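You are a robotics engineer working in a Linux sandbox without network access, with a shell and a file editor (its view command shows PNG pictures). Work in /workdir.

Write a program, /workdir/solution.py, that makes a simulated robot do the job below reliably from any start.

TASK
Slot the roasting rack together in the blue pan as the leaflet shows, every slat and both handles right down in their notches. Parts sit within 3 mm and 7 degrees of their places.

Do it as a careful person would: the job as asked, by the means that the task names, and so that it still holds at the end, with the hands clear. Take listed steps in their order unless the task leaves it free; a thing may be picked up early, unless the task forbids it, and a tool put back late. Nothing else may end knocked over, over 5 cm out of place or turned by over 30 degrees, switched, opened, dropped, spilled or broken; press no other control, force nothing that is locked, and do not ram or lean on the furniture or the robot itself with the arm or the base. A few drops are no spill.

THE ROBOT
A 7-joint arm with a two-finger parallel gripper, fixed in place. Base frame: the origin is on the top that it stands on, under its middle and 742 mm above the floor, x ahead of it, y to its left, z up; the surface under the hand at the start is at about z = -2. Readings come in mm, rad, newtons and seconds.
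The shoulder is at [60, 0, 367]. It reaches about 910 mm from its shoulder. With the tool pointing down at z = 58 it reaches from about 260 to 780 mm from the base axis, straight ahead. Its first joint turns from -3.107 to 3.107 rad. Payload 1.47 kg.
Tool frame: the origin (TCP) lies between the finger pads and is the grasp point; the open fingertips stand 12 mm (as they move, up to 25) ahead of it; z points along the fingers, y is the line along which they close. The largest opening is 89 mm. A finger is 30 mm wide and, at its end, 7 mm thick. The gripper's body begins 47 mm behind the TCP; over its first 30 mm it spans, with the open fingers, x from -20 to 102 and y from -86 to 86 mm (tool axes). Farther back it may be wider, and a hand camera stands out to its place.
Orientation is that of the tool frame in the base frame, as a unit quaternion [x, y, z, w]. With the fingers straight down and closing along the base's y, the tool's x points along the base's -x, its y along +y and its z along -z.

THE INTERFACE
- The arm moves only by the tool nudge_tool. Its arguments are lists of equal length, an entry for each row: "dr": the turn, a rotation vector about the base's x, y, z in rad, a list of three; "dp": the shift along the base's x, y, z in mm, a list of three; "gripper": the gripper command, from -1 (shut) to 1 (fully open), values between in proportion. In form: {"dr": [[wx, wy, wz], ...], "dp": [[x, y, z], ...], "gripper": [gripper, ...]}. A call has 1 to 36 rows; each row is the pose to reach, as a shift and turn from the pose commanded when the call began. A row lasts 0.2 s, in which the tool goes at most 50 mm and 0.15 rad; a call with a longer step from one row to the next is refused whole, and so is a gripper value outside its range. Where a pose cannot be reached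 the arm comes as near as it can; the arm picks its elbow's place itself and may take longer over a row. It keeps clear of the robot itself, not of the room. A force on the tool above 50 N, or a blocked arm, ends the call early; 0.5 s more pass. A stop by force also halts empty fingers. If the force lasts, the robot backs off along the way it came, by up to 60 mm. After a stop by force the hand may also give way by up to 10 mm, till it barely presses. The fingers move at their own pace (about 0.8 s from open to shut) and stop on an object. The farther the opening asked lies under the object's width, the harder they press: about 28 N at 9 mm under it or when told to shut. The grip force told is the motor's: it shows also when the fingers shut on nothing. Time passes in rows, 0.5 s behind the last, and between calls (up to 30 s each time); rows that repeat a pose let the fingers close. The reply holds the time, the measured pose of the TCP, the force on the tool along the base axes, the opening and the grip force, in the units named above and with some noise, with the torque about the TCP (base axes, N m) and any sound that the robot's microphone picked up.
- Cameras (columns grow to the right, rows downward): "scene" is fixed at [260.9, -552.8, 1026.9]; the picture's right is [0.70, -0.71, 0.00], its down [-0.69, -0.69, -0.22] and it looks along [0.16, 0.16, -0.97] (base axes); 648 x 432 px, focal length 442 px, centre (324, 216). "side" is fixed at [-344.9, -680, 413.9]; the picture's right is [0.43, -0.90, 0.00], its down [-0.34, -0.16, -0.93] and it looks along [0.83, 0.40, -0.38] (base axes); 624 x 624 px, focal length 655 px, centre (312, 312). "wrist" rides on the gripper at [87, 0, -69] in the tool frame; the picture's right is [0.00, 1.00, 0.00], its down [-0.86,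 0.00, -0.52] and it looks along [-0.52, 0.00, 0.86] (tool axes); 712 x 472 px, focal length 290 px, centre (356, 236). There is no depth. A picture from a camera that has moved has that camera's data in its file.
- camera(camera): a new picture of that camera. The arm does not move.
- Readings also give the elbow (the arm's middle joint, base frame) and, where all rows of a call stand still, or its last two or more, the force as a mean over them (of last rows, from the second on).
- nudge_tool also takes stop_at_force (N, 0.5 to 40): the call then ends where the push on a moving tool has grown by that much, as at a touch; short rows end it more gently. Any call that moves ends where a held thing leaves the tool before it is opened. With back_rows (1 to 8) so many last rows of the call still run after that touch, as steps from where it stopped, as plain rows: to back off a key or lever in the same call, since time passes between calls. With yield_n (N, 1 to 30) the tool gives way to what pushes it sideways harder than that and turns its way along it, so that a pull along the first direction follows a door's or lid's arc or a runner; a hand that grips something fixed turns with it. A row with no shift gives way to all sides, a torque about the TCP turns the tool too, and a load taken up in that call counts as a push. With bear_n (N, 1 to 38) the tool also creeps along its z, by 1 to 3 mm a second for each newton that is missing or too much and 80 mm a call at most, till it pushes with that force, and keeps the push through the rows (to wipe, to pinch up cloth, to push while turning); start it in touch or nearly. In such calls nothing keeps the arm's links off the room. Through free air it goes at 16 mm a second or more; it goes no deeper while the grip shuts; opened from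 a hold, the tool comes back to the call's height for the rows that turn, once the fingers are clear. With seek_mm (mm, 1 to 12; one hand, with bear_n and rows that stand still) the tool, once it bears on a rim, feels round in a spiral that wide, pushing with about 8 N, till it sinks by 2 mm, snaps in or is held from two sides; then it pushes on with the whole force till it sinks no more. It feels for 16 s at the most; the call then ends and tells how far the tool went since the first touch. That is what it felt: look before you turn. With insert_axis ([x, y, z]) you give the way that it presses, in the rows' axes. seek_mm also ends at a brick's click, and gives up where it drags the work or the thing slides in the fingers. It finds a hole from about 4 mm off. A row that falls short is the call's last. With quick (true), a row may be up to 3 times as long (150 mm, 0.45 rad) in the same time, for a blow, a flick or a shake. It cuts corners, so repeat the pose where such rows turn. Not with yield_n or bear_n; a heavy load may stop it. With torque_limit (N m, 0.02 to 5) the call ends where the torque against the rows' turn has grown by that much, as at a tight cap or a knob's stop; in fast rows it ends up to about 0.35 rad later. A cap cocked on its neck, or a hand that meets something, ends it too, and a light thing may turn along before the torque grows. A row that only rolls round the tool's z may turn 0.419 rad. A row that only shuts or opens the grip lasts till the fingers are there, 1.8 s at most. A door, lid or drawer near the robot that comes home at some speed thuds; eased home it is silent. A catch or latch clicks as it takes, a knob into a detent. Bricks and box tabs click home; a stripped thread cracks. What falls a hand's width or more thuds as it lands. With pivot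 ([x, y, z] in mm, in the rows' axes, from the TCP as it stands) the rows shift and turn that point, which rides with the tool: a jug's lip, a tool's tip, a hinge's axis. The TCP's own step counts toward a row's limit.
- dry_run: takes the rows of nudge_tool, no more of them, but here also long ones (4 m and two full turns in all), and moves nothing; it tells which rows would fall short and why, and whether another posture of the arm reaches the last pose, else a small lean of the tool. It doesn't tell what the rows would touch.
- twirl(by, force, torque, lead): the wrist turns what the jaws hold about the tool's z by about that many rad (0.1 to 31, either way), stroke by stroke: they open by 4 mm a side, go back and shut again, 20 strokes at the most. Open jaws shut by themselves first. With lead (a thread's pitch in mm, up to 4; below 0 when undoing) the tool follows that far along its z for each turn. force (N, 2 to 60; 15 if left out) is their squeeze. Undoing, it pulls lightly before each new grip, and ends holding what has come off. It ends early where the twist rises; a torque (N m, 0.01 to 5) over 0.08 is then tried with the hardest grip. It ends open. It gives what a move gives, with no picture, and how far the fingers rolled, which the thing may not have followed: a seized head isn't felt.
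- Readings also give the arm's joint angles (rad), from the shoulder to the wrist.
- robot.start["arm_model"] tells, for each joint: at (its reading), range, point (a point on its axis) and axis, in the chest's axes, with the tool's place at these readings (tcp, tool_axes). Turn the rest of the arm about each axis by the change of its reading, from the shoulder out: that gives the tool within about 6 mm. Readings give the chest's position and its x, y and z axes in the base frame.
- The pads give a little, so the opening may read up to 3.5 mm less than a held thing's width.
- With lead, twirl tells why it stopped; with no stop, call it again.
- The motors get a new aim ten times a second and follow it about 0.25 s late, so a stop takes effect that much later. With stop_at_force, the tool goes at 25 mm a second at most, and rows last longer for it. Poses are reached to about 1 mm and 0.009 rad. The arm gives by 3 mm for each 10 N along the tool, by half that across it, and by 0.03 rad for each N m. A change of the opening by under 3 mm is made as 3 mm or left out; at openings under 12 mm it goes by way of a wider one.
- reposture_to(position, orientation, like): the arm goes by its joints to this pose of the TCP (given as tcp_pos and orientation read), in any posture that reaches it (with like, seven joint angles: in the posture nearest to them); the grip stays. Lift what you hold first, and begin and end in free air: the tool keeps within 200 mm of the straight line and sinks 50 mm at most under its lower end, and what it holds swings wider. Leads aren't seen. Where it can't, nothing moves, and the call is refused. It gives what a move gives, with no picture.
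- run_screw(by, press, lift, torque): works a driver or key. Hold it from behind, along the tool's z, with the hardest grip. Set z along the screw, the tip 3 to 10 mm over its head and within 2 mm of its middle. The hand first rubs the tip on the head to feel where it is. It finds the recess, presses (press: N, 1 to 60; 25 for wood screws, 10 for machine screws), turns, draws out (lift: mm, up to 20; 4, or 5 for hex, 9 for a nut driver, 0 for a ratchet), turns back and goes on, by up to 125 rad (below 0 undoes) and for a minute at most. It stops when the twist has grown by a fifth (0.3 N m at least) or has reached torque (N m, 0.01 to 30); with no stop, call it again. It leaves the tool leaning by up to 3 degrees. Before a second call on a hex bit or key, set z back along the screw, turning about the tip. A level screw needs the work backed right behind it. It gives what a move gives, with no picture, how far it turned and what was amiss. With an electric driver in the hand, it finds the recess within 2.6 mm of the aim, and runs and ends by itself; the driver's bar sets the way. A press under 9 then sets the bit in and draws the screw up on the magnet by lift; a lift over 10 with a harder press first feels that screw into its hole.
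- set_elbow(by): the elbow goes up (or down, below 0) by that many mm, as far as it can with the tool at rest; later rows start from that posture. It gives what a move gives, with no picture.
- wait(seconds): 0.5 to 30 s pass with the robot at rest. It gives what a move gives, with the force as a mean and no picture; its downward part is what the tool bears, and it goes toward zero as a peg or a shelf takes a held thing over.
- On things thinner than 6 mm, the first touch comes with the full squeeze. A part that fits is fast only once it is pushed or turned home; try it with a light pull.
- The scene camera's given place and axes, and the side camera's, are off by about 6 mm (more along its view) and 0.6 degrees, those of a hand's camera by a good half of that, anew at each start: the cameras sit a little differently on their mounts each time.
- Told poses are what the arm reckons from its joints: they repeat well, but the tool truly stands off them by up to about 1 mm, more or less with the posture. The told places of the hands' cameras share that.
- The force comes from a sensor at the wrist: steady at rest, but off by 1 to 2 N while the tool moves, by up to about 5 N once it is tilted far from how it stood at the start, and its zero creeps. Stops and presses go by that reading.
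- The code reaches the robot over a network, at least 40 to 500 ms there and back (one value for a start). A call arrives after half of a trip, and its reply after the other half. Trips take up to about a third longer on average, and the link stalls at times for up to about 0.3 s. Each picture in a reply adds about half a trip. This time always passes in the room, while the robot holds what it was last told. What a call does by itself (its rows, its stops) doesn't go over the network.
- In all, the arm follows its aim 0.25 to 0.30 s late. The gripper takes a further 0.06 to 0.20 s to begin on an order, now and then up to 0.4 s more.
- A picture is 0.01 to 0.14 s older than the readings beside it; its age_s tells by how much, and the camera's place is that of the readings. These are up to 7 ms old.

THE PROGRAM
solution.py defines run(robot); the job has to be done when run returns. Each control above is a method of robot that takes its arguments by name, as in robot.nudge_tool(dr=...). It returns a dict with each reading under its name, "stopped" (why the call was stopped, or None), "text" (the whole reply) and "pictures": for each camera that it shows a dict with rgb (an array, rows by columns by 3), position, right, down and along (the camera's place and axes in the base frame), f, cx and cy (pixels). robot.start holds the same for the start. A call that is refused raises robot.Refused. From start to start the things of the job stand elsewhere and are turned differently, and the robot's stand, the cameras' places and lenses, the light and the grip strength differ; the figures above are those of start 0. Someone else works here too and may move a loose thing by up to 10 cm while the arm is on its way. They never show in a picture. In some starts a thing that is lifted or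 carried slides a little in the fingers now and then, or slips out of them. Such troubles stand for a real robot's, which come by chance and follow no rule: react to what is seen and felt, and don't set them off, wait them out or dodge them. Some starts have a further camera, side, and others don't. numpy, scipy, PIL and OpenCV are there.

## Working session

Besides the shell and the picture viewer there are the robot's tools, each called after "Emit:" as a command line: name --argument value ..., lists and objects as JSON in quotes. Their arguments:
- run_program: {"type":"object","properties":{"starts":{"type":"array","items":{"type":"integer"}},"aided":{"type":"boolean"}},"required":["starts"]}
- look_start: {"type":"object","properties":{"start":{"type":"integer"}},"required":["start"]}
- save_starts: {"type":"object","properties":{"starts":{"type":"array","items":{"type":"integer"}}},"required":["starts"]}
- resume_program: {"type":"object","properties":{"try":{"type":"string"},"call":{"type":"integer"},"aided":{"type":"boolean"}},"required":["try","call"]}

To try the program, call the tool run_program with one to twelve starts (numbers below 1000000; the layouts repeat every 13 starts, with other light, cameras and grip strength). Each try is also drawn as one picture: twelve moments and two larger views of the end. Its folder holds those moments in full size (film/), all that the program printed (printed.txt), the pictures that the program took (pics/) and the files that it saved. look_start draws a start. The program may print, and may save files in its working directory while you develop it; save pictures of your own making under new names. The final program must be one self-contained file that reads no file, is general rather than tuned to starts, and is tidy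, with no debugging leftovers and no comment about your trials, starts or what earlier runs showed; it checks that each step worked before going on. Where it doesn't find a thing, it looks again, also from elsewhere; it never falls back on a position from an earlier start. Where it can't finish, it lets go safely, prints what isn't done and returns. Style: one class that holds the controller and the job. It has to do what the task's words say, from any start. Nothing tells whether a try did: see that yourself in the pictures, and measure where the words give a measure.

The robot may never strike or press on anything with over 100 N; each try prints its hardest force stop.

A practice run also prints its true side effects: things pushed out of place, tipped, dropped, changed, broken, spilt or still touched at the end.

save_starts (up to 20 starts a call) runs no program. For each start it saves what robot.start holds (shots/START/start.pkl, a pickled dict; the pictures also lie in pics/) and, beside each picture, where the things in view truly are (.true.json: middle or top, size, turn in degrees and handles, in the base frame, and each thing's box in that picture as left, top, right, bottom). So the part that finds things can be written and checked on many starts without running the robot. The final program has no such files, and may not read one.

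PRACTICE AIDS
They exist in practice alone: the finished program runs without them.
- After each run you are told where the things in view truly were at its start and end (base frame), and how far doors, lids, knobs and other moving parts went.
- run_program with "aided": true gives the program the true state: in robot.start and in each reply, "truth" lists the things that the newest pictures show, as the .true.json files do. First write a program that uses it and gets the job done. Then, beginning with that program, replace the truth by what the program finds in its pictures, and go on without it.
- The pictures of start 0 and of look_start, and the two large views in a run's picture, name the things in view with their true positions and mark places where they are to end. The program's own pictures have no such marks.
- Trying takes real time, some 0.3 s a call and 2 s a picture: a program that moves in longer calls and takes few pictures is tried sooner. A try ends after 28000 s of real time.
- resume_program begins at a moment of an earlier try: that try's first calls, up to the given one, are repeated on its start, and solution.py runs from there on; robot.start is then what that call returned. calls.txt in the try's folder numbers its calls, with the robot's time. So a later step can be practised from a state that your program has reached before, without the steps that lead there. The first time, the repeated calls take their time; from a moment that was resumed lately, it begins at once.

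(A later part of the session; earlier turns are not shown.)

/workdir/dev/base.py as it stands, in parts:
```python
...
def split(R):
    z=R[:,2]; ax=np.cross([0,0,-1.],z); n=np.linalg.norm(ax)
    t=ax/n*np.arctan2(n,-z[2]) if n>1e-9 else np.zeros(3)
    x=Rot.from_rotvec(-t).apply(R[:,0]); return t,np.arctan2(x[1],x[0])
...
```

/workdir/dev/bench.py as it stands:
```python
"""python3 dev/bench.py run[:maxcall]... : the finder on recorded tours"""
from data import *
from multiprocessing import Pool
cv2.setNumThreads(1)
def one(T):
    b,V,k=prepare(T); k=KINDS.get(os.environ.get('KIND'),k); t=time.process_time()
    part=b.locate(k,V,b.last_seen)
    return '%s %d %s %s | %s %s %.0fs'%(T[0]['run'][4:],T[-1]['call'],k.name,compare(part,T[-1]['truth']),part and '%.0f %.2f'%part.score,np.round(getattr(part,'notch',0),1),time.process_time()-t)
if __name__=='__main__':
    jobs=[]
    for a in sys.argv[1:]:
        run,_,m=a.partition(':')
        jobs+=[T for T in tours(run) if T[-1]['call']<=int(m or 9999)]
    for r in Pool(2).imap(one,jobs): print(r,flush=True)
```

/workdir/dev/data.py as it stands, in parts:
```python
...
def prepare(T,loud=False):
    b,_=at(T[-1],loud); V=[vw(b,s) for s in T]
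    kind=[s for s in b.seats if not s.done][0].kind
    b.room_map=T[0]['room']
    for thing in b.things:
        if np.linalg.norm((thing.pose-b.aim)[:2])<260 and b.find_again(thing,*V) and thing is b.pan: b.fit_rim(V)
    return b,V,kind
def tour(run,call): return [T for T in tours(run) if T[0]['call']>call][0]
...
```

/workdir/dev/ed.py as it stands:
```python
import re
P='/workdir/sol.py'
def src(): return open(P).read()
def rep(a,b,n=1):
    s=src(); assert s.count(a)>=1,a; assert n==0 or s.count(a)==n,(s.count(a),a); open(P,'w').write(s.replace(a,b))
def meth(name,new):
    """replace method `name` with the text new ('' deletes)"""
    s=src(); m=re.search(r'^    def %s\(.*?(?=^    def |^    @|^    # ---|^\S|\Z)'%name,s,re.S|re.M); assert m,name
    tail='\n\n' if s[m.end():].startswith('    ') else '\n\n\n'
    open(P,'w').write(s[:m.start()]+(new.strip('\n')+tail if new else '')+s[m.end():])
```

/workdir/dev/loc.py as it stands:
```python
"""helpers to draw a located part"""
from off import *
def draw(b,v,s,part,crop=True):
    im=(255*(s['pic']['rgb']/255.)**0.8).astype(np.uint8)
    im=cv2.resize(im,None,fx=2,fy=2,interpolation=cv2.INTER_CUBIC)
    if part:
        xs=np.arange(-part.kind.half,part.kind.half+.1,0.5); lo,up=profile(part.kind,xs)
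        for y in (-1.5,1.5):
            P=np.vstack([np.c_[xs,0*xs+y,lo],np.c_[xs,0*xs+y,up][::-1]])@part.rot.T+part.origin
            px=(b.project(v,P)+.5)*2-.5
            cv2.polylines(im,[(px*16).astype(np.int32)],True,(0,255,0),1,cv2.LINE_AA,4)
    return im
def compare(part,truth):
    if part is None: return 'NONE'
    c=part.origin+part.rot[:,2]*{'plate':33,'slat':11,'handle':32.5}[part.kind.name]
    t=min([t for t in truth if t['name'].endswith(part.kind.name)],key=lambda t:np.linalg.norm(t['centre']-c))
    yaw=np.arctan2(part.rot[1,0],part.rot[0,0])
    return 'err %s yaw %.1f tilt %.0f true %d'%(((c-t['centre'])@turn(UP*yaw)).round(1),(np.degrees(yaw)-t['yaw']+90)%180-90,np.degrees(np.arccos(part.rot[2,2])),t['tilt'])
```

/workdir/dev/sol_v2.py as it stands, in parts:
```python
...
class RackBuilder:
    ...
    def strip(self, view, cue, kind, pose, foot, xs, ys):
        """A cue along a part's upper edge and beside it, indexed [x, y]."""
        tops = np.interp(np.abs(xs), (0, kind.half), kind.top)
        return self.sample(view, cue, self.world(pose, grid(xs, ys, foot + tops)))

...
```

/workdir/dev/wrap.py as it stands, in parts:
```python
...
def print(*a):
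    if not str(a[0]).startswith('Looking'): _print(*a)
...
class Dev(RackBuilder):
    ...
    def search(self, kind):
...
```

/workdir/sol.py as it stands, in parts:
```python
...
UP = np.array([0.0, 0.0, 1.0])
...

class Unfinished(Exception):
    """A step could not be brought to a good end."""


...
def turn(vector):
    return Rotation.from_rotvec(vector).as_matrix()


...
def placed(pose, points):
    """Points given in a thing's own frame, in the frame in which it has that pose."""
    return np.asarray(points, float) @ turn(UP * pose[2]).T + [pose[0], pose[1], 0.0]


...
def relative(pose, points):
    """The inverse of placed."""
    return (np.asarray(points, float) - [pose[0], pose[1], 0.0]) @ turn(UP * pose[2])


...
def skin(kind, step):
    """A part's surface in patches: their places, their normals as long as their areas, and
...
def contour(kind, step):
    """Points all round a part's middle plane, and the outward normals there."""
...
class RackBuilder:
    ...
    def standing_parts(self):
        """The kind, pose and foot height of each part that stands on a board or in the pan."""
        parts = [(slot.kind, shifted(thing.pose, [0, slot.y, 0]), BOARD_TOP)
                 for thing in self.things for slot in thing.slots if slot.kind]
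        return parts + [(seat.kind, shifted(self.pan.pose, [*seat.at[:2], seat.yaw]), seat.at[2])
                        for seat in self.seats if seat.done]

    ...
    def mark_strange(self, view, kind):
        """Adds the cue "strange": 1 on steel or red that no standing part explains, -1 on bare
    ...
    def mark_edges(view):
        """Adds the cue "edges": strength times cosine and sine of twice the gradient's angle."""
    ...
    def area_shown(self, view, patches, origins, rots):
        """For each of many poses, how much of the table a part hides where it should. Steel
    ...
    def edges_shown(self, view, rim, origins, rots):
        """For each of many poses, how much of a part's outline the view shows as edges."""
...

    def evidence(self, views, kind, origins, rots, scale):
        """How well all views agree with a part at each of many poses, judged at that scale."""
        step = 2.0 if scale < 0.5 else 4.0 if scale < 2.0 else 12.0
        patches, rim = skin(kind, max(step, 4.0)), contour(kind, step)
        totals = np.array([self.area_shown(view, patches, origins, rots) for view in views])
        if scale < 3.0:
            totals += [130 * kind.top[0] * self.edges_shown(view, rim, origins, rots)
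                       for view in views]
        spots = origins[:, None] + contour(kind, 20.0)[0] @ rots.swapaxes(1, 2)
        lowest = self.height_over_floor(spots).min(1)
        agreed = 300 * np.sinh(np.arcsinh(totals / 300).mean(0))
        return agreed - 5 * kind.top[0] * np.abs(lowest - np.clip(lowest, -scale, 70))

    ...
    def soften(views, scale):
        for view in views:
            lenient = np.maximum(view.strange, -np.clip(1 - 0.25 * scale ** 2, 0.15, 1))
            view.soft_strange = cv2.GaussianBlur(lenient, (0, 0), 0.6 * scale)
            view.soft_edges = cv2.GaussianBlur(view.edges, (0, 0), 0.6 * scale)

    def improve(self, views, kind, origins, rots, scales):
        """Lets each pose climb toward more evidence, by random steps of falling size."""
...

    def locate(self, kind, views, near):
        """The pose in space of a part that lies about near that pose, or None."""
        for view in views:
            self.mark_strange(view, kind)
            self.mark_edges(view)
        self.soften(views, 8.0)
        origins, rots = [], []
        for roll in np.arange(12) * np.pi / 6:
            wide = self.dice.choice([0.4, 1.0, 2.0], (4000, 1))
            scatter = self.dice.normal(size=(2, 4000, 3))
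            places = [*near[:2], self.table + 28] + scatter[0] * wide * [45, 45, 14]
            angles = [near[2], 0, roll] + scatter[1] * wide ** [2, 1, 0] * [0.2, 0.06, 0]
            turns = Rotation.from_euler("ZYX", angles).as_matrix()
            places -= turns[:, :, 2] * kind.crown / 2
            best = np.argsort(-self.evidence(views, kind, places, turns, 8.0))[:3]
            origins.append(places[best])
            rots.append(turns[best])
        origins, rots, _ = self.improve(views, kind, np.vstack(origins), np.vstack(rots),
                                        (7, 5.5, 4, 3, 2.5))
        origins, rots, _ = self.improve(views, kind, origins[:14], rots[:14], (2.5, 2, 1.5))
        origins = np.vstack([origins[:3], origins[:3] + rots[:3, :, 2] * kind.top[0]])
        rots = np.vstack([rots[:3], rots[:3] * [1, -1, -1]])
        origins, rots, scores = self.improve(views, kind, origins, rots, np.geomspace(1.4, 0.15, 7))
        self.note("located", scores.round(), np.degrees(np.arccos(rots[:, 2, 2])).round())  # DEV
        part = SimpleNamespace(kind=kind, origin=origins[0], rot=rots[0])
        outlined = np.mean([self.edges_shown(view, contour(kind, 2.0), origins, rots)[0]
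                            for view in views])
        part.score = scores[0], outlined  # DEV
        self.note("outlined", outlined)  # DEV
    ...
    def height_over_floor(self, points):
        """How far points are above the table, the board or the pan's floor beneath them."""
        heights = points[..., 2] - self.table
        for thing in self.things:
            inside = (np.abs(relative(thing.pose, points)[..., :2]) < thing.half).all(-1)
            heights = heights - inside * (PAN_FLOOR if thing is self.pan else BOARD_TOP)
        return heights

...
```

```bash
cd /workdir && sed -n 1560,1940p sol.py
```

```text
        stations = [0.0]
        if kind is not PLATE or self.heights_of(part).max() > BOARD_TOP:
            stations += [side * station for station in kind.stations for side in (1, -1)]
        for rot, lean in self.tool_axes_along(part, (0, 0.08, -0.08, 0.25, -0.25, 0.45, -0.45)):
            rise = part.rot[:, 2] @ rot
            roll = np.arctan2(-rise[1], -rise[2])
            later = min(cost for cost, _ in self.walls(roll)) if kind is HANDLE else 0
            flat = kind is PLATE and abs(rise[2]) < 0.3
            for along, (left, right) in product(stations, leeways):
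                middle, width, least, most, cost = self.section(part, along, rot)
                cost += later + 40 * lean + 0.3 * abs(along) + 40 * (abs(along) > 30)
                cost += np.interp(left + right, (3, 8, 16), (15, 0, -4))
                jaws = max(width + left + right, 12.5)
                aside = np.sign(left - right) * ((jaws - width) / 2 - min(left, right))
                point = middle + rot @ [0, aside, -fingertip(jaws)]
                floor = self.way_to_floor(point, rot, jaws)
                for depth in np.unique(np.minimum([least + 3, (least + most) / 2, most], floor)):
                    goal, spare = point + depth * rot[:, 2], depth - least
                    room = clearance(goal, rot, jaws, obstacles, width * flat) if spare >= 0 else -9
                    if room > margin:
                        plans.append(SimpleNamespace(
                            point=goal, rot=rot, jaws=jaws, roll=roll, middle=middle,
                            along=along * np.sign(rot[:, 0] @ part.rot[:, 0]),
                            by_end=abs(along) > 30, spare=spare, grounded=depth == floor,
                            cost=cost + strain(goal, rot) + self.crowding(goal, rot)
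                            + 6 * max(0, 3 - room) + 12 * max(0, 2 - spare) + (most - depth) / 2))
        return min((plan for plan in plans if plan.cost < np.inf), key=lambda plan: plan.cost,
                   default=None)

    def seize(self, part, grasp, obstacles):
        """Shuts the fingers on a stray part and lifts it out. False if that doesn't work."""
        kind, down = part.kind, grasp.rot[:, 2]
        self.note('seize', grasp.point, np.degrees(lean_and_twist(grasp.point, grasp.rot)[0]), grasp.jaws, grasp.along, np.degrees(grasp.roll), grasp.spare, grasp.cost)  # DEV
        self.jaws = grasp.jaws
        self.travel(grasp.point - 70 * down, grasp.rot, height=165.0)
        self.move(grasp.point - 35 * down, step=12)
        self.move(grasp.point + 3 * grasp.grounded * down, step=3, stop_at_force=4)
        self.note('down', (self.tool()[0] - grasp.point) @ grasp.rot, self.reading['ft_force'])  # DEV
        if (grasp.point - self.tool()[0]) @ down < grasp.spare + 1.5:
            self.shut_at_floor()
            self.note('shut', self.reading['opening'], self.reading['ft_force'])  # DEV
            if self.grips(kind.thick, grasp.jaws - kind.thick):
                sunk = (grasp.middle - self.tool()[0]) @ down
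                height = sunk + (RED_HEIGHT if kind is HANDLE else kind.crown / 2) - 2
                self.held, self.off_grip = kind, np.array([grasp.along, 0, height - kind.grip])
                start, lift = self.aim, 10 if kind is PLATE and grasp.by_end else 50
                if not (self.move(start + self.way_out(part, obstacles), step=4, stop_at_force=12)
                        or self.move(self.aim + UP * lift, step=5, stop_at_force=12)):
                    return True
                self.move(start, step=5, stop_at_force=20)
                self.forget_hold()
            self.set_jaws(grasp.jaws)
        self.move(self.aim - 70 * down, step=15)
        return False

    @staticmethod
    def way_out(part, obstacles):
        """A first lift that also draws a lying part from under whatever hangs over it."""
        if abs(part.rot[2, 2]) > 0.95:
            return UP * 12
        points = part.origin + contour(part.kind, 4.0)[0] @ part.rot.T
        across = np.cross(UP, part.rot[:, 0])
        above = obstacles[:, None, 2] > points[:, 2] + 3

        def cost(shift):
            apart = (obstacles[:, None] - points - shift * across)[above, :2]
            return 0.1 * abs(shift) - np.linalg.norm(apart, axis=1).min(initial=4.0)

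        return min((0, 5, -5, 10, -10, 16, -16), key=cost) * across + UP * 12

    def take_neighbour(self, part):
        """Takes, in place of a stray part, one of its kind that stands in the way."""
        kind, board = part.kind, self.board_of(part.kind)
        stray = part.origin + skin(kind, 4.0)[0] @ part.rot.T
        for slot in board.slots:
            pose = shifted(board.pose, [0, slot.y, 0])
            if slot.kind is not kind or np.abs(relative(pose, stray)[:, 1]).min() > kind.top[1]:
                continue
            self.vacate(slot, pose)
            other = SimpleNamespace(kind=kind, origin=self.world(pose, UP * BOARD_TOP),
                                    rot=turn(UP * pose[2]))
            obstacles = np.vstack([self.obstacles(other), stray])
            grasp = self.plan_grasp(other, obstacles, margin=-1.5)
            self.note('!! neighbour', grasp and grasp.cost)  # DEV
            if grasp and not grasp.by_end and self.seize(other, grasp, obstacles):
                return grasp
            slot.kind = kind
            self.loose.pop()
        return None

    def pushes(self, part, way, obstacles):
        """Ways for shut fingers to push a part that far along: cost, start, end, orientation."""
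        ahead = np.sign(way) * part.rot[:, 0] * [1, 1, 0]
        rots = self.tool_axes_along(part, (0, 0.2, -0.2), (0, 0.3, -0.3))
        for (rot, tilt), share, aside in product(rots, (0.1, 0.5, 0.9), (0, 5, -5)):
            behind = [-np.sign(way) * (part.kind.half + 24), 0, share * part.kind.top[1]]
            start = part.origin + part.rot @ behind + rot @ [0, aside, 7 - FINGERTIP]
            path = start + np.outer(np.linspace(0, abs(way) + 9, 4), ahead)
            path[:, 2] += max(0, *(1 - self.way_to_floor(point, rot, 0.0) for point in path))
            room = min(clearance(point, rot, 0.0, obstacles) for point in path)
            cost = (40 * tilt + abs(aside) + 8 * abs(share - 0.5) + 30 * max(0, 2 - room)
                    + max(strain(point, rot) for point in path) + self.crowding(start, rot))
            yield cost, path[0], path[-1], rot

    def shove(self, part, obstacles):
        """Pushes a part along its length, so that an end comes free to be taken."""
        plans = []
        for way in (35, -35, 50, -50, 70, -70, 90, -90):
            ahead = part.rot[:, 0] * [1, 1, 0]
            moved = SimpleNamespace(kind=part.kind, origin=part.origin + way * ahead, rot=part.rot)
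            grasp = self.plan_grasp(moved, obstacles)
            tip = moved.origin + np.sign(way) * part.kind.half * ahead
            if grasp:
                later = (grasp.cost + max(0, -self.room(tip[None])[0])
                         + np.linalg.norm(grasp.point - within(grasp.point, 290.0, 660.0)))
                plans += [(cost + later, *push)
                          for cost, *push in self.pushes(part, way, obstacles) if cost < np.inf]
        if not plans:
            raise Unfinished("the fingers cannot get at a fallen %s" % part.kind.name)
        _, start, end, rot = min(plans, key=lambda plan: plan[0])
        self.note('!! shove', (end - start) @ rot, _)  # DEV
        self.jaws = 0.0
        self.travel(start + UP * 70, rot, height=165.0)
        self.move(start, step=5, stop_at_force=5)
        self.move(self.aim + end - start, step=5, stop_at_force=10)
        self.move(self.aim + 0.05 * (start - end))
        self.move(self.aim - 70 * rot[:, 2], step=15)

    def make_room(self, part):
        """Slides the pan and the boards away from a part that lies on the table among them."""
        row = (self.plate_board.pose - self.slat_board.pose) * [1, 1, 0]
        goals = []
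        for thing in self.things:
            shift = 30 * np.sign((thing.pose - part.origin) @ row) * row / np.linalg.norm(row)
            rim = placed(thing.pose, outline(thing.half, 21)[0])
            if self.room(rim + shift).min() > -12:
                goals.append((thing, thing.pose + shift))
        self.rearrange(goals, 12.0)

    def hover_at(self, places, aside, alongs=(0, 10, -10, 24, -24)):
        """Carries the held part over the handiest of some places, that far toward the tool's y
        from its middle. Tells the place and where the tool is with its fingertips on the floor."""
        opening = self.reading["opening"] + 6
        obstacles, plans = self.obstacles(), []
        for place, flip, along in product(places, (0, np.pi), alongs):
            pose = place.pose + [0, 0, flip]
            point = self.world(pose, [self.off_grip[0] + along, -aside,
                                      place.floor + fingertip(opening)])
            rot = upright(pose[2])
            room = min(clearance(point + share * aside * rot[:, 1], rot, opening, obstacles)
                       for share in (0, -1))
            tips = point + grid([0], (-opening / 2, opening / 2), fingertip(opening))[0] @ rot.T
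            swing = np.linalg.norm(turn_between(self.aim_rot, rot))
            way = np.linalg.norm((point - self.aim)[:2])
            cost = (strain(point, rot) + 0.1 * way + 3 * swing + abs(along)
                    + 25 * max(0, 3 - room) + 12 * self.height_over_floor(tips).max())
            plans.append((cost, place, point, rot, way + 150 * swing > 110))
        cost, place, point, rot, far = min(plans, key=lambda plan: plan[0], default=[np.inf] * 5)
        if cost == np.inf:
            raise Unfinished("there is no place to lay a fallen %s down" % self.held.name)
        self.note('place', point, cost)  # DEV
        self.travel(np.array([*point[:2], max(self.aim[2], point[2] + 45)]), rot,
                    (far or self.held is not SLAT) * (self.headroom() + 45))
        return place, point

    def loosen(self, slack):
        self.forget_hold()
        self.set_jaws(max(self.reading["opening"] + slack, 13.0))

    def lay_aside(self, roll=0.0):
        """Lays the held part on its side, where there is room to take it afresh. One end of a
        handle's red grip goes on a block, so that the fingers can reach well past it."""
        kind, topple = self.held, False
        if kind is HANDLE and abs(roll) > 0.5:
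            _, point = self.hover_at(self.lanes(kind), -25 * np.sign(roll), (29, -29))
        elif self.grips(kind.thick):
            _, point = self.hover_at(self.lanes(kind), -kind.top[1] / 2 - 1.5)
            topple = True
        else:
            _, point = self.hover_at([holder for holder in self.holders() if holder.empty], 0.0)
        self.touch_down(point[2], beyond=3, force=4)
        self.loosen(6)
        if topple:
            self.move(np.array([*self.aim[:2], max(self.aim[2], point[2] + 0.6 * kind.crown)]))
            self.move(self.aim + 11 * self.aim_rot[:, 1], step=4, stop_at_force=10)
        self.move(self.aim + UP * 60, step=12)

    def tug(self, side):
        """Drags a plate by one end, with its foot to that side, onto the nearest free place. It
        is too heavy to be lifted like this."""
        places = [holder for holder in self.holders()[:-2] if holder.empty] + self.lanes(PLATE)
        place = min(places, key=lambda place: np.linalg.norm((place.pose - self.loose[-1])[:2]))
        yaw = place.pose[2] + np.pi * (heading(place.pose[2]) @ self.aim_rot[:, 0] < 0)
        goal = self.world([*place.pose[:2], yaw],
                          [self.off_grip[0], 5 * side, place.floor + FINGERTIP + 55])
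        if not self.move(self.aim + (goal - self.aim) * [0.25, 0.25, 1], step=4, stop_at_force=8):
            self.move(goal, upright(yaw), step=4, stop_at_force=6)
        self.note('!! tug', self.reading['opening'], self.reading['ft_force'], goal - self.aim)  # DEV
        self.touch_down(goal[2], beyond=45, force=3)
        self.loosen(6)
        self.move(self.aim + UP * 60, step=12)

    def stand_up(self, side):
        """Stands a part up that is held by its edges, with its foot to that side. It is laid on
        a holder, taken again with the fingertips right down, and let tip over the holder's
        shoulder. Then one finger pushes its foot under it while the other closes in."""
        kind, along = self.held, self.off_grip[0]
        tipping = 1.19 * kind.balance - kind.crown / 2
        holders = [h for h in self.holders() if h.empty and h.height >= kind.crown / 4]
        holder, point = self.hover_at(holders, side * (HOLDER_HALF + tipping))
        across = side * self.aim_rot[:, 1]
        self.move(self.aim - (0.19 * kind.balance + 7) * across)
        self.touch_down(point[2], beyond=4, force=4)
        self.loosen(5)
        point[2] += self.touch_down(point[2], beyond=4, force=4)
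        self.move(np.array([*self.aim[:2], point[2] + 1.0]))
        self.set_jaws(0.0)
        self.note('regrip', self.reading['opening'], self.reading['ft_force'])  # DEV
        if self.grips(kind.crown):
            self.move(point + UP * 1.5, step=3)
            self.loosen(3.5)
            self.move(self.aim + 3 * across)
            self.move(self.aim - UP * 2.5, step=1.5)
            slopes = np.radians([48, 55, 68, 78, 85])
            behind = holder.height / np.tan(slopes)
            overhang = np.maximum(kind.crown * np.cos(slopes) - behind, 3) + 3
            for near, far in zip(behind[1:] + kind.thick, overhang):
                jaws = max(near + far, 12.5)
                self.move(point - UP * 0.5 + (near - jaws / 2 - tipping) * across, step=2)
                self.set_jaws(jaws)
            self.jaws = 0.0
            self.move(point + (1 - tipping) * across, dwell=3)
        self.note('flipped', self.reading['opening'], self.reading['ft_force'])  # DEV
        if self.grips(kind.thick):
            self.held, self.off_grip = kind, np.array([along, 0, FINGERTIP - kind.grip - 1])
            self.move(self.aim + 3 * across + UP * 5, step=3)
        else:
            self.loosen(6)
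        self.move(self.aim + UP * 55, step=8)

    def walls(self, roll):
        """The poses beside the plates' free ends against which a handle can be turned back
        from that roll in the fingers, each with its cost."""
        walls = []
        for seat in self.seats[-2:]:
            side = np.sign(seat.at[1])
            pose = shifted(self.pan.pose, [9, side * (PLATE.half + 1.5), np.pi * (side * roll < 0)])
            if not seat.done:
                cost = strain(self.world(pose, UP * 110), upright(pose[2]))
                walls.append((min(cost + 10, 100) * (abs(roll) > MAX_ROLL), pose))
        return walls

    def right_handle(self, roll):
        """Swings a handle that is held by its red grip till it hangs straight down: its lower
        edge rests against the plates' ends while the hand goes over it in an arc. The red grip
        rolls toward the fingertips on the way."""
        _, pose = min(self.walls(roll), key=lambda wall: wall[0])
        side, lean = np.sign(roll), np.clip(abs(roll) - 0.9, 0, 0.6)

        def station(share, push):
            angle = share * (abs(roll) - lean)
            rot = upright(pose[2]) @ turn([side * share * lean, 0, 0])
            red = self.world(pose, [self.off_grip[0], side * (RED_HEIGHT * np.sin(angle) - push),
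                                    52 + RED_HEIGHT * np.cos(angle)])
            return red - self.off_grip[2] * rot[:, 2], rot

        point, rot = station(1.0, -8.0)
        self.travel(point + UP * 40, rot, self.headroom() + 80)
        self.move(point, step=5, stop_at_force=8)
        for share in np.linspace(1, 0, int(abs(roll) / 0.15) + 2):
            self.move(*station(share, 2.0), step=4, stop_at_force=12)
            self.note('arc', share, self.reading['ft_force'], self.reading['torque'] @ self.aim_rot)  # DEV
        self.move(*station(0.0, -4.0))
        self.off_grip[2] += 4 * abs(roll)
        self.move(self.aim + UP * 50, step=12)

    def set_upright(self, grasp):
        """Gets a part that was seized upright in the hand, or lays it down for a better hold."""
        kind, roll = self.held, grasp.roll
        if kind is PLATE and grasp.by_end:
            self.tug(np.sign(roll))
        elif kind is not HANDLE:
            if grasp.by_end or (self.grips(kind.thick) and abs(roll) > np.pi / 2):
                self.note('!! aside')  # DEV
                self.lay_aside()
            elif not self.grips(kind.thick):
                self.stand_up(np.sign(roll))
        elif abs(roll) <= MAX_ROLL:
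            self.off_grip[1] = (RED_HEIGHT - 8) * np.sin(roll)
        elif abs(roll) < min(1.9, (FINGERTIP - self.off_grip[2] - 5.5) / 7):
            self.right_handle(roll)
        else:
            self.note('!! prop')  # DEV
            self.lay_aside(roll)

    def on_table(self, part):
        """Whether a stray part touches the table."""
        in_pan = (np.abs(relative(self.pan.pose, part.origin)[:2]) < RIM_HALF).all()
        return self.heights_of(part).min() < 7 and not in_pan

    def retrieve(self, kind):
        """Gets a stray part back into the hand, upright."""
        widened = misses = 0
        for _ in range(18):
            part = self.search(kind)
            obstacles = self.obstacles(part)
            grasp = self.plan_grasp(part, obstacles, 0.5 + 1.5 * misses) if misses < 3 else None
            awkward = not grasp or grasp.by_end
            instead = awkward and self.take_neighbour(part)
            if instead:
                self.set_upright(instead)
            elif (widened < (2 if grasp else 5) and self.on_table(part)
                  and (awkward or misses or grasp.cost > 42)):
                widened, misses = widened + 1, 0
                self.note('!! room')  # DEV
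                self.make_room(part)
            elif not grasp:
                misses = 0
                self.shove(part, obstacles)
            elif self.seize(part, grasp, obstacles):
                misses = 0
                self.set_upright(grasp)
            else:
                misses += 1
                self.note('!! missed')  # DEV
            if self.held:
                return
        raise Unfinished("a fallen %s could not be picked up" % kind.name)

    # ---------------------------------------------------------------- the job

    def build(self):
        self.survey()
        self.bring_into_reach()
        for seat in self.seats:
            self.fit_part(seat)
        self.put_back()
        for seat in self.seats[-2:]:
            self.straighten(seat)

    def put_back(self):
        """Undoes the sliding of the pan and the boards."""
        for _ in range(2):
            self.rearrange([(thing, thing.pose - thing.slid) for thing in self.things
                            if thing.slid.any()], 12.0)

    def withdraw(self):
        """Lays down what the hand still holds, and lifts it clear."""
        with suppress(Unfinished, self.robot.Refused):
            if self.held:
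                self.lay_aside()
        with suppress(Unfinished, self.robot.Refused):
            if self.held:
                self.touch_down(self.table + FINGERTIP, beyond=0, force=4)
                self.loosen(10)
        with suppress(Unfinished, self.robot.Refused):
            self.move(np.array([*self.aim[:2], max(self.aim[2], self.table + CARRY_HEIGHT)]))

    def run(self):
        try:
            self.build()
            print("The rack is slotted together.")
        except (Unfinished, ValueError, self.robot.Refused) as trouble:
            missing = [seat.kind.name for seat in self.seats if not seat.done]
            print("Not done: %s. Still to go in: %s." % (trouble, ", ".join(missing) or "nothing"))
            self.withdraw()
            with suppress(Unfinished, self.robot.Refused):
                self.put_back()
        self.withdraw()
        for thing in self.things:
            if np.linalg.norm(thing.slid[:2]) > 30:
                print("Not done: the %s is not back in its place." % thing.name)


def run(robot):
    RackBuilder(robot).run()
```

```bash
cd /workdir && cat dev/data.py && ls runs | awk -F_ '{print $1}' | sort -u | tr '\n' ' ' && ls runs | grep -E '^(044|034|020|016)_' | tr '\n' ' '
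```

```text
"""all recorded search tours"""
from loc import *
import os
KINDS={k.name:k for k in (PLATE,SLAT,HANDLE)}
def tours(run):
    S=load(run); f=f'/workdir/runs/{run}/room.pkl'
    if not os.path.exists(f):
        n=[i for i,s in enumerate(S) if s['tag']=='inspect'][1]
        b,_=at(S[n+1],False); b.surveys=[vw(b,s) for s in S[n-5:n+1]]; b.map_table(); pickle.dump(b.room_map,open(f,'wb'))
    room=pickle.load(open(f,'rb'))
    S=[dict(s,room=room,run=run) for s in S if s['tag']=='search']
    for i in range(0,len(S)-3,4):
        yield S[i:i+4]
def prepare(T,loud=False):
    b,_=at(T[-1],loud); V=[vw(b,s) for s in T]
    kind=[s for s in b.seats if not s.done][0].kind
    b.room_map=T[0]['room']
    for thing in b.things:
        if np.linalg.norm((thing.pose-b.aim)[:2])<260 and b.find_again(thing,*V) and thing is b.pan: b.fit_rim(V)
    return b,V,kind
def tour(run,call): return [T for T in tours(run) if T[0]['call']>call][0]
def strange_im(v): return cv2.resize(np.dstack([v.strange*120+128,v.strange*120+128,np.clip(np.linalg.norm(v.edges,axis=2)*150,0,255)]).astype(np.uint8),None,fx=2,fy=2)
if __name__=='__main__':
    ims=[]
    for run,call in zip(sys.argv[1::2],sys.argv[2::2]):
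        T=tour(run,int(call)); b,V,k=prepare(T,True)
        part=b.locate(k,V,b.last_seen); print(compare(part,T[-1]['truth']))
        ims+=[draw(b,v,s,part)[:760,200:1200] for v,s in zip(V,T)]+[strange_im(v)[:760,200:1200] for v in V]
    sheet(ims,4,'v/a.png',0.42)
002 003 005 006 007 008 009 010 011 012 013 014 015 016 017 018 019 020 021 022 023 024 025 026 027 028 029 030 031 032 033 034 035 036 037 038 039 040 041 042 043 044 016_start0 016_start1 016_start2 016_start3 016_start4 016_start5 016_start6 016_start7 020_start10 020_start11 020_start12 020_start13 020_start14 020_start15 020_start17 020_start18 020_start19 020_start20 020_start8 020_start9 034_start46 034_start52 034_start53 034_start54 034_start56 034_start57 034_start58 034_start60 034_start61 034_start62 044_start100 044_start101 044_start102 044_start104 044_start105 044_start106 044_start95 044_start96 044_start97 044_start98 044_start99 
```

```bash
cd /workdir && cp sol.py dev/sol_v9b.py && (time python3 dev/bench.py 044_start104 044_start95 034_start58 034_start57:400) 2>&1 | tail -70
```

```text
start104 91 plate NONE | None 0 26s
start104 101 plate NONE | None 0 27s
start104 111 plate NONE | None 0 27s
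start104 121 plate NONE | None 0 28s
start95 96 plate err [-0.1  0.2  0.6] yaw -0.1 tilt 69 true 70 | 18104 1.07 0 26s
start95 134 plate err [-0.   0.4  0.7] yaw -0.2 tilt 70 true 70 | 19006 1.15 0 26s
start95 156 plate err [ 0.2 -0.6  0.9] yaw -0.1 tilt 69 true 69 | 18956 1.18 0 26s
start95 177 plate err [0.6 1.2 0.8] yaw -0.5 tilt 147 true 147 | 7258 1.06 0 26s
start95 202 plate err [ 0.1  0.3 -0.1] yaw -0.4 tilt 142 true 141 | 11767 1.10 0 28s
start95 227 plate err [0.4 0.9 0.3] yaw -0.8 tilt 148 true 148 | 10701 1.19 0 28s
start95 254 plate NONE | None 0 25s
start95 262 plate NONE | None 0 25s
start95 270 plate NONE | None 0 25s
start95 281 plate err [-0.5  0.9  1.1] yaw -0.6 tilt 180 true 180 | 7340 1.11 0 25s
start95 303 plate err [-0.2  0.7  0.9] yaw -0.5 tilt 179 true 180 | 6343 0.95 0 29s
start95 324 plate err [0.2 0.6 0.5] yaw -0.1 tilt 179 true 179 | 6030 0.93 0 29s
start95 343 plate err [0.  0.1 0.3] yaw -0.7 tilt 139 true 139 | 11796 1.05 0 28s
start95 366 plate err [ 0.3  0.5 -0.2] yaw -0.4 tilt 138 true 138 | 11650 1.00 0 28s
start95 389 plate err [-0.7  0.4  0.2] yaw 0.1 tilt 175 true 174 | 6948 1.03 0 28s
start95 409 plate NONE | None 0 29s
start95 417 plate NONE | None 0 28s
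start95 425 plate NONE | None 0 28s
start95 433 plate NONE | None 0 28s
start58 100 plate err [-0.3  0.7  0.2] yaw -0.5 tilt 143 true 143 | 6591 0.95 0 27s
start58 125 plate NONE | None 0 27s
start58 137 plate NONE | None 0 27s
start58 145 plate NONE | None 0 29s
start58 157 plate NONE | None 0 28s
start57 202 slat err [-0.4  0.5 -0.2] yaw 0.7 tilt 1 true 0 | 4653 1.38 [1.8 0.5] 10s
start57 308 handle err [0.7 0.3 0.5] yaw 0.5 tilt 104 true 102 | 10492 1.27 0 15s
start57 323 handle err [ 0.3 -1.1  0.2] yaw 0.7 tilt 99 true 99 | 9272 1.16 0 16s
start57 340 handle err [-0.4 -0.9  0.4] yaw 0.8 tilt 125 true 127 | 6992 1.03 0 15s
start57 353 handle NONE | None 0 15s
start57 363 handle NONE | None 0 15s
start57 377 handle NONE | None 0 15s
start57 390 handle NONE | None 0 15s

real	7m33.062s
user	14m20.043s
sys	0m28.863s
```

```bash
cd /workdir && cat dev/ev.py && cat dev/loc.py | head -60
```

```text
"""evidence at the true pose: python3 dev/ev.py run call [roll sign]"""
from data import *
import warnings; warnings.simplefilter('ignore')
ims=[]
for run,call in zip(sys.argv[1::2],sys.argv[2::2]):
    T=tour(run,int(call)); b,V,k=prepare(T)
    b.note=lambda *a:print('  ',*a)
    part=b.locate(k,V,b.last_seen)
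    std=[np.array([*p[:2]]) for kk,p,f in b.standing_parts() if kk is k]
    ts=[t for s in T for t in s['truth'] if t['name'].endswith(k.name) and all(np.linalg.norm(t['centre'][:2]-x)>6 for x in std)]
    t=min(ts,key=lambda t:np.linalg.norm(t['centre'][:2]-b.last_seen[:2])); print(run,call,t['centre'],t['yaw'],t['tilt'],'near',b.last_seen)
    rots=np.array([Rotation.from_euler('ZX',[t['yaw'],s*t['tilt']],degrees=True).as_matrix() for s in (1,-1)])
    org=np.array(t['centre'])-rots[:,:,2]*{'plate':33,'slat':11,'handle':32.5}[k.name]
    for sc in (8,4,2.5,1.4):
        b.soften(V,sc); print(sc,b.evidence(V,k,org,rots,sc).round(),[b.area_shown(v,skin(k,4.0),org,rots).max().round() for v in V])
    o,r,s=b.improve(V,k,org,rots,np.geomspace(1.4,.15,7)); print('refined',s.round(),[b.edges_shown(v,contour(k,2.0),o,r)[0].round(2) for v in V])
    tp=SimpleNamespace(kind=k,origin=o[0],rot=r[0]); print(compare(tp,[t]))
    ims+=[draw(b,v,s_,tp)[:760,200:1200] for v,s_ in zip(V,T)]+[strange_im(v)[:760,200:1200] for v in V]
sheet(ims,4,'v/a.png',0.4)
"""helpers to draw a located part"""
from off import *
def draw(b,v,s,part,crop=True):
    im=(255*(s['pic']['rgb']/255.)**0.8).astype(np.uint8)
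    im=cv2.resize(im,None,fx=2,fy=2,interpolation=cv2.INTER_CUBIC)
    if part:
        xs=np.arange(-part.kind.half,part.kind.half+.1,0.5); lo,up=profile(part.kind,xs)
        for y in (-1.5,1.5):
            P=np.vstack([np.c_[xs,0*xs+y,lo],np.c_[xs,0*xs+y,up][::-1]])@part.rot.T+part.origin
            px=(b.project(v,P)+.5)*2-.5
            cv2.polylines(im,[(px*16).astype(np.int32)],True,(0,255,0),1,cv2.LINE_AA,4)
    return im
def compare(part,truth):
    if part is None: return 'NONE'
    c=part.origin+part.rot[:,2]*{'plate':33,'slat':11,'handle':32.5}[part.kind.name]
    t=min([t for t in truth if t['name'].endswith(part.kind.name)],key=lambda t:np.linalg.norm(t['centre']-c))
    yaw=np.arctan2(part.rot[1,0],part.rot[0,0])
    return 'err %s yaw %.1f tilt %.0f true %d'%(((c-t['centre'])@turn(UP*yaw)).round(1),(np.degrees(yaw)-t['yaw']+90)%180-90,np.degrees(np.arccos(part.rot[2,2])),t['tilt'])
```

```bash
cd /workdir && cat > dev/ev2.py <<'E'
from data import *
import warnings; warnings.simplefilter('ignore')
from multiprocessing import Pool
cv2.setNumThreads(1)
def one(a):
    run,call=a; out=[]
    T=tour(run,int(call)); b,V,k=prepare(T)
    for view in V:
        b.mark_strange(view,k); b.mark_edges(view)
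    std=[np.array([*p[:2]]) for kk,p,f in b.standing_parts() if kk is k]
    ts=[t for s in T for t in s['truth'] if t['name'].endswith(k.name) and all(np.linalg.norm(t['centre'][:2]-x)>6 for x in std)]
    t=min(ts,key=lambda t:np.linalg.norm(t['centre'][:2]-b.last_seen[:2]))
    rots=np.array([Rotation.from_euler('ZX',[t['yaw'],s*t['tilt']],degrees=True).as_matrix() for s in (1,-1)])
    org=np.array(t['centre'])-rots[:,:,2]*{'plate':33,'slat':11,'handle':32.5}[k.name]
    o,r,s=b.improve(V,k,org,rots,np.geomspace(2.5,.15,9))
    near=b.last_seen
    spots=o[0]+contour(k,20.)[0]@r[0].T
    out.append('%s %s rel %s dyaw %.1f pitch %.1f tilt %s lowest %.1f refined %s'%(run,call,relative(near,t['centre']).round(),(t['yaw']-np.degrees(near[2])+90)%180-90,np.degrees(np.arcsin(r[0][2,0])),t['tilt'],b.height_over_floor(spots).min(),s.round()))
    for sc in (8,5.5,4,2.9,2,1.4):
        b.soften(V,sc); out.append('  %s ev %s area %s edges %s'%(sc,b.evidence(V,k,o[:1],r[:1],sc).round(),[b.area_shown(v,skin(k,12.0),o,r)[0].round() for v in V],[b.edges_shown(v,contour(k,12.0),o,r)[0].round(2) for v in V]))
    return '\n'.join(out).replace('np.float64','')
if __name__=='__main__':
    for r in Pool(2).imap(one,list(zip(sys.argv[1::2],sys.argv[2::2]))): print(r)
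E
time python3 dev/ev2.py 044_start104 81 044_start95 242 044_start95 400 034_start58 113 034_start57 345
```

```text
044_start104 81 rel [ 1.  5. 28.] dyaw -0.3 pitch -0.1 tilt 0 lowest 0.7 refined [4678. 4676.]
  8 ev [152.] area [(370.0), (56.0), (171.0), (55.0)] edges [(0.34), (0.36), (0.35), (0.31)]
  5.5 ev [222.] area [(449.0), (132.0), (239.0), (121.0)] edges [(0.43), (0.41), (0.44), (0.34)]
  4 ev [274.] area [(493.0), (197.0), (279.0), (175.0)] edges [(0.51), (0.46), (0.51), (0.37)]
  2.9 ev [3150.] area [(523.0), (255.0), (304.0), (219.0)] edges [(0.6), (0.51), (0.58), (0.41)]
  2 ev [3636.] area [(561.0), (305.0), (328.0), (255.0)] edges [(0.73), (0.58), (0.67), (0.47)]
  1.4 ev [4120.] area [(563.0), (230.0), (262.0), (197.0)] edges [(0.84), (0.64), (0.74), (0.52)]
044_start95 242 rel [ 1. -2. 38.] dyaw 0.6 pitch 0.2 tilt 180 lowest 0.8 refined [6980. 6977.]
  8 ev [941.] area [(2022.0), (790.0), (2221.0), (137.0)] edges [(0.47), (0.52), (0.56), (0.48)]
  5.5 ev [1031.] area [(2198.0), (803.0), (2353.0), (204.0)] edges [(0.57), (0.58), (0.63), (0.51)]
  4 ev [1097.] area [(2326.0), (821.0), (2430.0), (253.0)] edges [(0.66), (0.64), (0.7), (0.54)]
  2.9 ev [5195.] area [(2441.0), (841.0), (2498.0), (289.0)] edges [(0.77), (0.71), (0.78), (0.58)]
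  2 ev [5802.] area [(2551.0), (865.0), (2574.0), (319.0)] edges [(0.91), (0.8), (0.88), (0.66)]
  1.4 ev [6179.] area [(2605.0), (833.0), (2555.0), (141.0)] edges [(1.04), (0.88), (0.97), (0.74)]
044_start95 400 rel [ 1. -1. 41.] dyaw -0.3 pitch -1.1 tilt 178 lowest 1.0 refined [6868. 6864.]
  8 ev [980.] area [(2308.0), (267.0), (992.0), (1267.0)] edges [(0.47), (0.52), (0.62), (0.44)]
  5.5 ev [1055.] area [(2398.0), (310.0), (1090.0), (1333.0)] edges [(0.57), (0.56), (0.69), (0.54)]
  4 ev [1103.] area [(2442.0), (343.0), (1145.0), (1382.0)] edges [(0.66), (0.59), (0.75), (0.62)]
  2.9 ev [5300.] area [(2472.0), (368.0), (1184.0), (1422.0)] edges [(0.77), (0.64), (0.82), (0.73)]
  2 ev [5881.] area [(2496.0), (387.0), (1221.0), (1455.0)] edges [(0.92), (0.69), (0.91), (0.87)]
  1.4 ev [6254.] area [(2469.0), (353.0), (1188.0), (1412.0)] edges [(1.05), (0.73), (0.98), (1.0)]
034_start58 113 rel [ 1.  1. 37.] dyaw 0.5 pitch 0.2 tilt 180 lowest -0.1 refined [6462. 6461.]
  8 ev [1011.] area [(1970.0), (691.0), (1978.0), (344.0)] edges [(0.45), (0.53), (0.55), (0.45)]
  5.5 ev [1079.] area [(2093.0), (702.0), (2062.0), (408.0)] edges [(0.53), (0.61), (0.63), (0.48)]
  4 ev [1124.] area [(2157.0), (717.0), (2117.0), (451.0)] edges [(0.61), (0.7), (0.7), (0.51)]
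  2.9 ev [5095.] area [(2200.0), (733.0), (2165.0), (481.0)] edges [(0.69), (0.79), (0.78), (0.55)]
  2 ev [5638.] area [(2238.0), (751.0), (2205.0), (505.0)] edges [(0.79), (0.9), (0.89), (0.61)]
  1.4 ev [5868.] area [(2240.0), (699.0), (2210.0), (388.0)] edges [(0.87), (0.99), (0.99), (0.68)]
034_start57 345 rel [-55. -41.   5.] dyaw 58.2 pitch -0.2 tilt 85 lowest 1.3 refined [4661.  532.]
  8 ev [1176.] area [(1281.0), (1263.0), (1000.0), (1180.0)] edges [(0.44), (0.4), (0.26), (0.36)]
  5.5 ev [1310.] area [(1407.0), (1433.0), (1137.0), (1283.0)] edges [(0.55), (0.49), (0.34), (0.46)]
  4 ev [1391.] area [(1475.0), (1534.0), (1234.0), (1342.0)] edges [(0.67), (0.59), (0.42), (0.56)]
  2.9 ev [3328.] area [(1522.0), (1605.0), (1317.0), (1385.0)] edges [(0.79), (0.7), (0.5), (0.66)]
  2 ev [3712.] area [(1564.0), (1659.0), (1391.0), (1418.0)] edges [(0.92), (0.83), (0.59), (0.78)]
  1.4 ev [4237.] area [(1582.0), (1688.0), (1431.0), (1406.0)] edges [(1.02), (0.92), (0.67), (0.87)]
real	0m27.159s
user	0m50.323s
sys	0m0.379s
```

```bash
cd /workdir && cat > dev/bsum.py <<'E'
"""summary of bench outputs: python3 dev/bsum.py a.txt [b.txt]"""
import sys,re,numpy as np
def read(f):
    R={}
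    for l in open(f):
        w=l.split()
        if not w or not w[0].startswith('start'): continue
        m=re.search(r'err \[(.*?)\] yaw (\S+) tilt (\d+) true (\d+)',l)
        if not m: v='none'
        else:
            e=np.array(m[1].split(),float); v='ok' if abs(e[0])<6 and np.abs(e[1:]).max()<3.5 and abs(int(m[3])-int(m[4]))<9 else 'BAD'
        R[w[0],w[1]]=v,l.strip()
    return R
Rs=[read(f) for f in sys.argv[1:]]
for R in Rs: print({k:sum(v[0]==k for v in R.values()) for k in ('ok','none','BAD')})
for k in Rs[-1]:
    vs=[R.get(k,('?',''))[0] for R in Rs]
    if len(set(vs))>1 or vs[-1]=='BAD': print(vs,Rs[-1][k][1])
print('none:',' '.join('%s@%s'%(k[0][5:],k[1]) for k,v in Rs[-1].items() if v[0]=='none'))
E
R="$(ls runs | grep -E '^(044|034)_' | tr '\n' ' ')"; echo $R > dev/benchset; nohup python3 dev/bench.py $R > dev/b_base.txt 2>dev/b_err.txt &
sleep 570; wc -l dev/b_base.txt
```

```text
70 dev/b_base.txt
```

```bash
cd /workdir && cat > dev/p.py <<'E'
from ed import *
rep('''    def locate(self, kind, views, near):
''','''    def guesses(self, kind, views, near, rolls, scatters, scales):
        """Scatters poses round near (along, across, up, yaw, pitch), and lets the best of each
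        roll climb."""
        self.soften(views, scales[0])
        origins, rots = [], []
        for roll in rolls:
            offsets = np.vstack([self.dice.normal(size=(1400, 5)) * wide for wide in scatters])
            turns = turn(np.outer(near[2] + offsets[:, 3], UP))
            turns = turns @ turn(np.outer(offsets[:, 4], [0, 1, 0])) @ turn([roll, 0, 0])
            places = placed(near, offsets[:, :3]) - turns[:, :, 2] * kind.crown / 2
            places[:, 2] += np.abs(offsets[:, 2]) - self.lowest(kind, places, turns)
            best = np.argsort(-self.evidence(views, kind, places, turns, scales[0]))[:3]
            origins.append(places[best])
            rots.append(turns[best])
        return self.improve(views, kind, np.vstack(origins), np.vstack(rots), scales)

    def locate(self, kind, views, near):
''')
s=src(); a=s.index('        self.soften(views, 8.0)'); b=s.index('        origins = np.vstack([origins[:3], origins[:3] +')
rep(s[a:b],'''        rolls, coarse = np.arange(12) * np.pi / 6, (7.5, 5.5, 4, 3, 2.5)
        families = [
            self.guesses(kind, views, near, rolls, TUMBLED, coarse),
            self.guesses(kind, views, near, [1.5, -1.5] * 3, SKIDDED, coarse),
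            self.guesses(kind, views, near, rolls, SUNK, (2.9, 2.5))]
        origins, rots = (np.vstack([family[i][:count] for family, count in zip(families, (14, 5, 5))])
                         for i in (0, 1))
        origins, rots, _ = self.improve(views, kind, origins, rots, (2.5, 2, 1.5))
''')
rep('''        spots = origins[:, None] + contour(kind, 20.0)[0] @ rots.swapaxes(1, 2)
        lowest = self.height_over_floor(spots).min(1)
''','''        lowest = self.lowest(kind, origins, rots)
''')
rep('''    def evidence(self, views''','''    def lowest(self, kind, origins, rots):
        """For each of many poses, how far a part is above the floor."""
        spots = origins[:, None] + contour(kind, 20.0)[0] @ rots.swapaxes(1, 2)
        return self.height_over_floor(spots).min(1)

    def evidence(self, views''')
rep('''

class Unfinished(Exception)''','''
# How a fallen part may lie off the place where it left the hand: along, across, over the floor,
# yaw and pitch.
SUNK = [(4, 5, 2, 0.015, 0.01)]
TUMBLED = [(18, 18, 8, 0.03, 0.025), (45, 45, 18, 0.2, 0.06), (90, 90, 35, 0.8, 0.12)]
SKIDDED = [(60, 60, 2, 0.9, 0.01)] * 3


class Unfinished(Exception)''')
E
cd dev && python3 p.py; sleep 560; wc -l b_base.txt
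```

```text
121 b_base.txt
```

```bash
cd /workdir && dev/lg 044_start99 | tail -60 | cut -c1-220
```

```text
570 place [255.1 116.1 34.5] 26.3
575 --- SEARCH slat
576 !! SHORT [291.2 109.4 163.6] row 8 (row 8: joint 6, 7 at its end (1 is at the shoulder); short by 6 mm and 0.14 rad)
576 !! short [291.2 109.4 163.6] [329.5 106.2 163.1] [1.65 1.58 -1.73 2.68 -1.71 -1.65 3.06]
576 unwind [1.65 1.58 -1.73 2.68 -1.71 -1.65 3.06]
578 elbow [-0.33 -0.37 0.80 2.86 0.48 0.60 1.86]
579 elbow [-0.12 -0.32 0.57 2.87 0.32 0.56 1.98]
587 outlined 1.30
587 TRUE part err [0.31 0.09 1.90] yaw -0.74 tilt 92 90 z 22.8
587 seize [256.1 119.4 38.7] [-0.03 -0.16 0] 29.9 -75 92 7 75.3
590 down [0.22 0.42 -0.18] [-0.70 -1 -0.30]
591 shut 22.1 [-0.50 -1.40 -0.20]
593 !! aside
593 place [255.1 116.1 34.5] 26.6
596 TRUE SHIFT [74.7 -0.33 17 90] 22.1
599 --- SEARCH slat
600 !! SHORT [291 108.9 162.9] row 8 (row 8: joint 6, 7 at its end (1 is at the shoulder); short by 6 mm and 0.14 rad)
600 !! short [291 108.9 162.9] [329.5 106.1 163.1] [1.65 1.58 -1.73 2.68 -1.71 -1.65 3.06]
600 unwind [1.65 1.58 -1.73 2.68 -1.71 -1.65 3.06]
602 elbow [-0.32 -0.37 0.80 2.86 0.48 0.59 1.86]
603 elbow [-0.13 -0.32 0.58 2.87 0.33 0.56 1.97]
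611 outlined 1.21
611 TRUE part err [0.31 -0.31 1.89] yaw -0.15 tilt 90.8 90 z 22.7
611 seize [254.9 116.2 38.9] [-0.02 -0.15 0] 30 -75 90.8 7 76.6
614 down [0.72 -0.11 -0.67] [-0.50 -0.70 0.20]
615 shut 22.1 [0.10 -1.20 0.10]
617 !! aside
617 place [255.1 116.1 34.5] 26.2
621 --- SEARCH slat
622 !! SHORT [291.3 109.2 163.4] row 8 (row 8: joint 6, 7 at its end (1 is at the shoulder); short by 6 mm and 0.14 rad)
622 !! short [291.3 109.2 163.4] [329.7 106.3 163.1] [1.64 1.58 -1.73 2.68 -1.70 -1.66 3.06]
622 unwind [1.64 1.58 -1.73 2.68 -1.70 -1.66 3.06]
624 elbow [-0.32 -0.37 0.80 2.86 0.47 0.60 1.87]
625 elbow [-0.16 -0.33 0.61 2.87 0.34 0.57 1.96]
633 outlined 1.25
633 TRUE part err [0.10 -0.60 1.58] yaw -0.62 tilt 91.9 90 z 22.4
633 seize [255.8 118.6 38.4] [-0.02 -0.16 0] 29.9 -75 91.9 7 75.2
636 down [0.16 0.42 0.12] [-0.40 -0.60 -0.10]
637 shut 22.1 [-1.50 -0.50 2]
639 !! aside
639 place [255.1 116.1 34.5] 26.5
642 TRUE SHIFT [74.3 -0.43 17.4 90] 22.1
644 TRUE seat [1.23 25 -5.53] 0 pan [-0.89 1.31]
645 === REARRANGE
646 unwind [1.40 0.72 -1.41 1.62 -2.42 -1.42 2.52]
649 slide plate board [346.7 476.8 77.4] [463 660.4 77.4] [[0.37 -0.05 0] 1.17] 14
650 elbow [0.65 0.45 0.35 2.28 0.21 0.10 0.88]
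651 elbow [0.65 0.45 0.35 2.27 0.21 0.10 0.88]
655 hold 13.7 [-1.20 0.60 1.80]
658 slid 13.7 [-5.40 -5.70 5.80] [-0.29 -0.14 -0.06] [1.84 1.88 -2.21]
659 relaxed [-0.80 2.90 1.50] [1.44 1.18 -2.01]
665 slide pan [441.2 269.1 60.1] [361.1 450.4 60.1] [[0 0 0] -0.87] 3
669 hold 2.80 [-0.90 -0.80 1.50]
672 slid 2.80 [2.50 -12.4 4.70] [0.03 -0.15 0.03] [3.04 -3.35 0.50]
673 relaxed [-0.20 -1 1] [3.04 -3.55 0.80]
679 slide slat board [342.1 10.9 39.1] [359.1 153.6 39.1] [[0 0 0] 0.17] 3
683 hold 2.80 [-0.20 -0.90 0.30]
685 slid 2.80 [-1.50 -10.5 9.10] [-0.03 0.01 0.01] [0.94 -0.77 -1.10]
686 relaxed [-1 -2.10 -0.10] [0.84 -1.37 -0.70]
690 === REARRANGE
```

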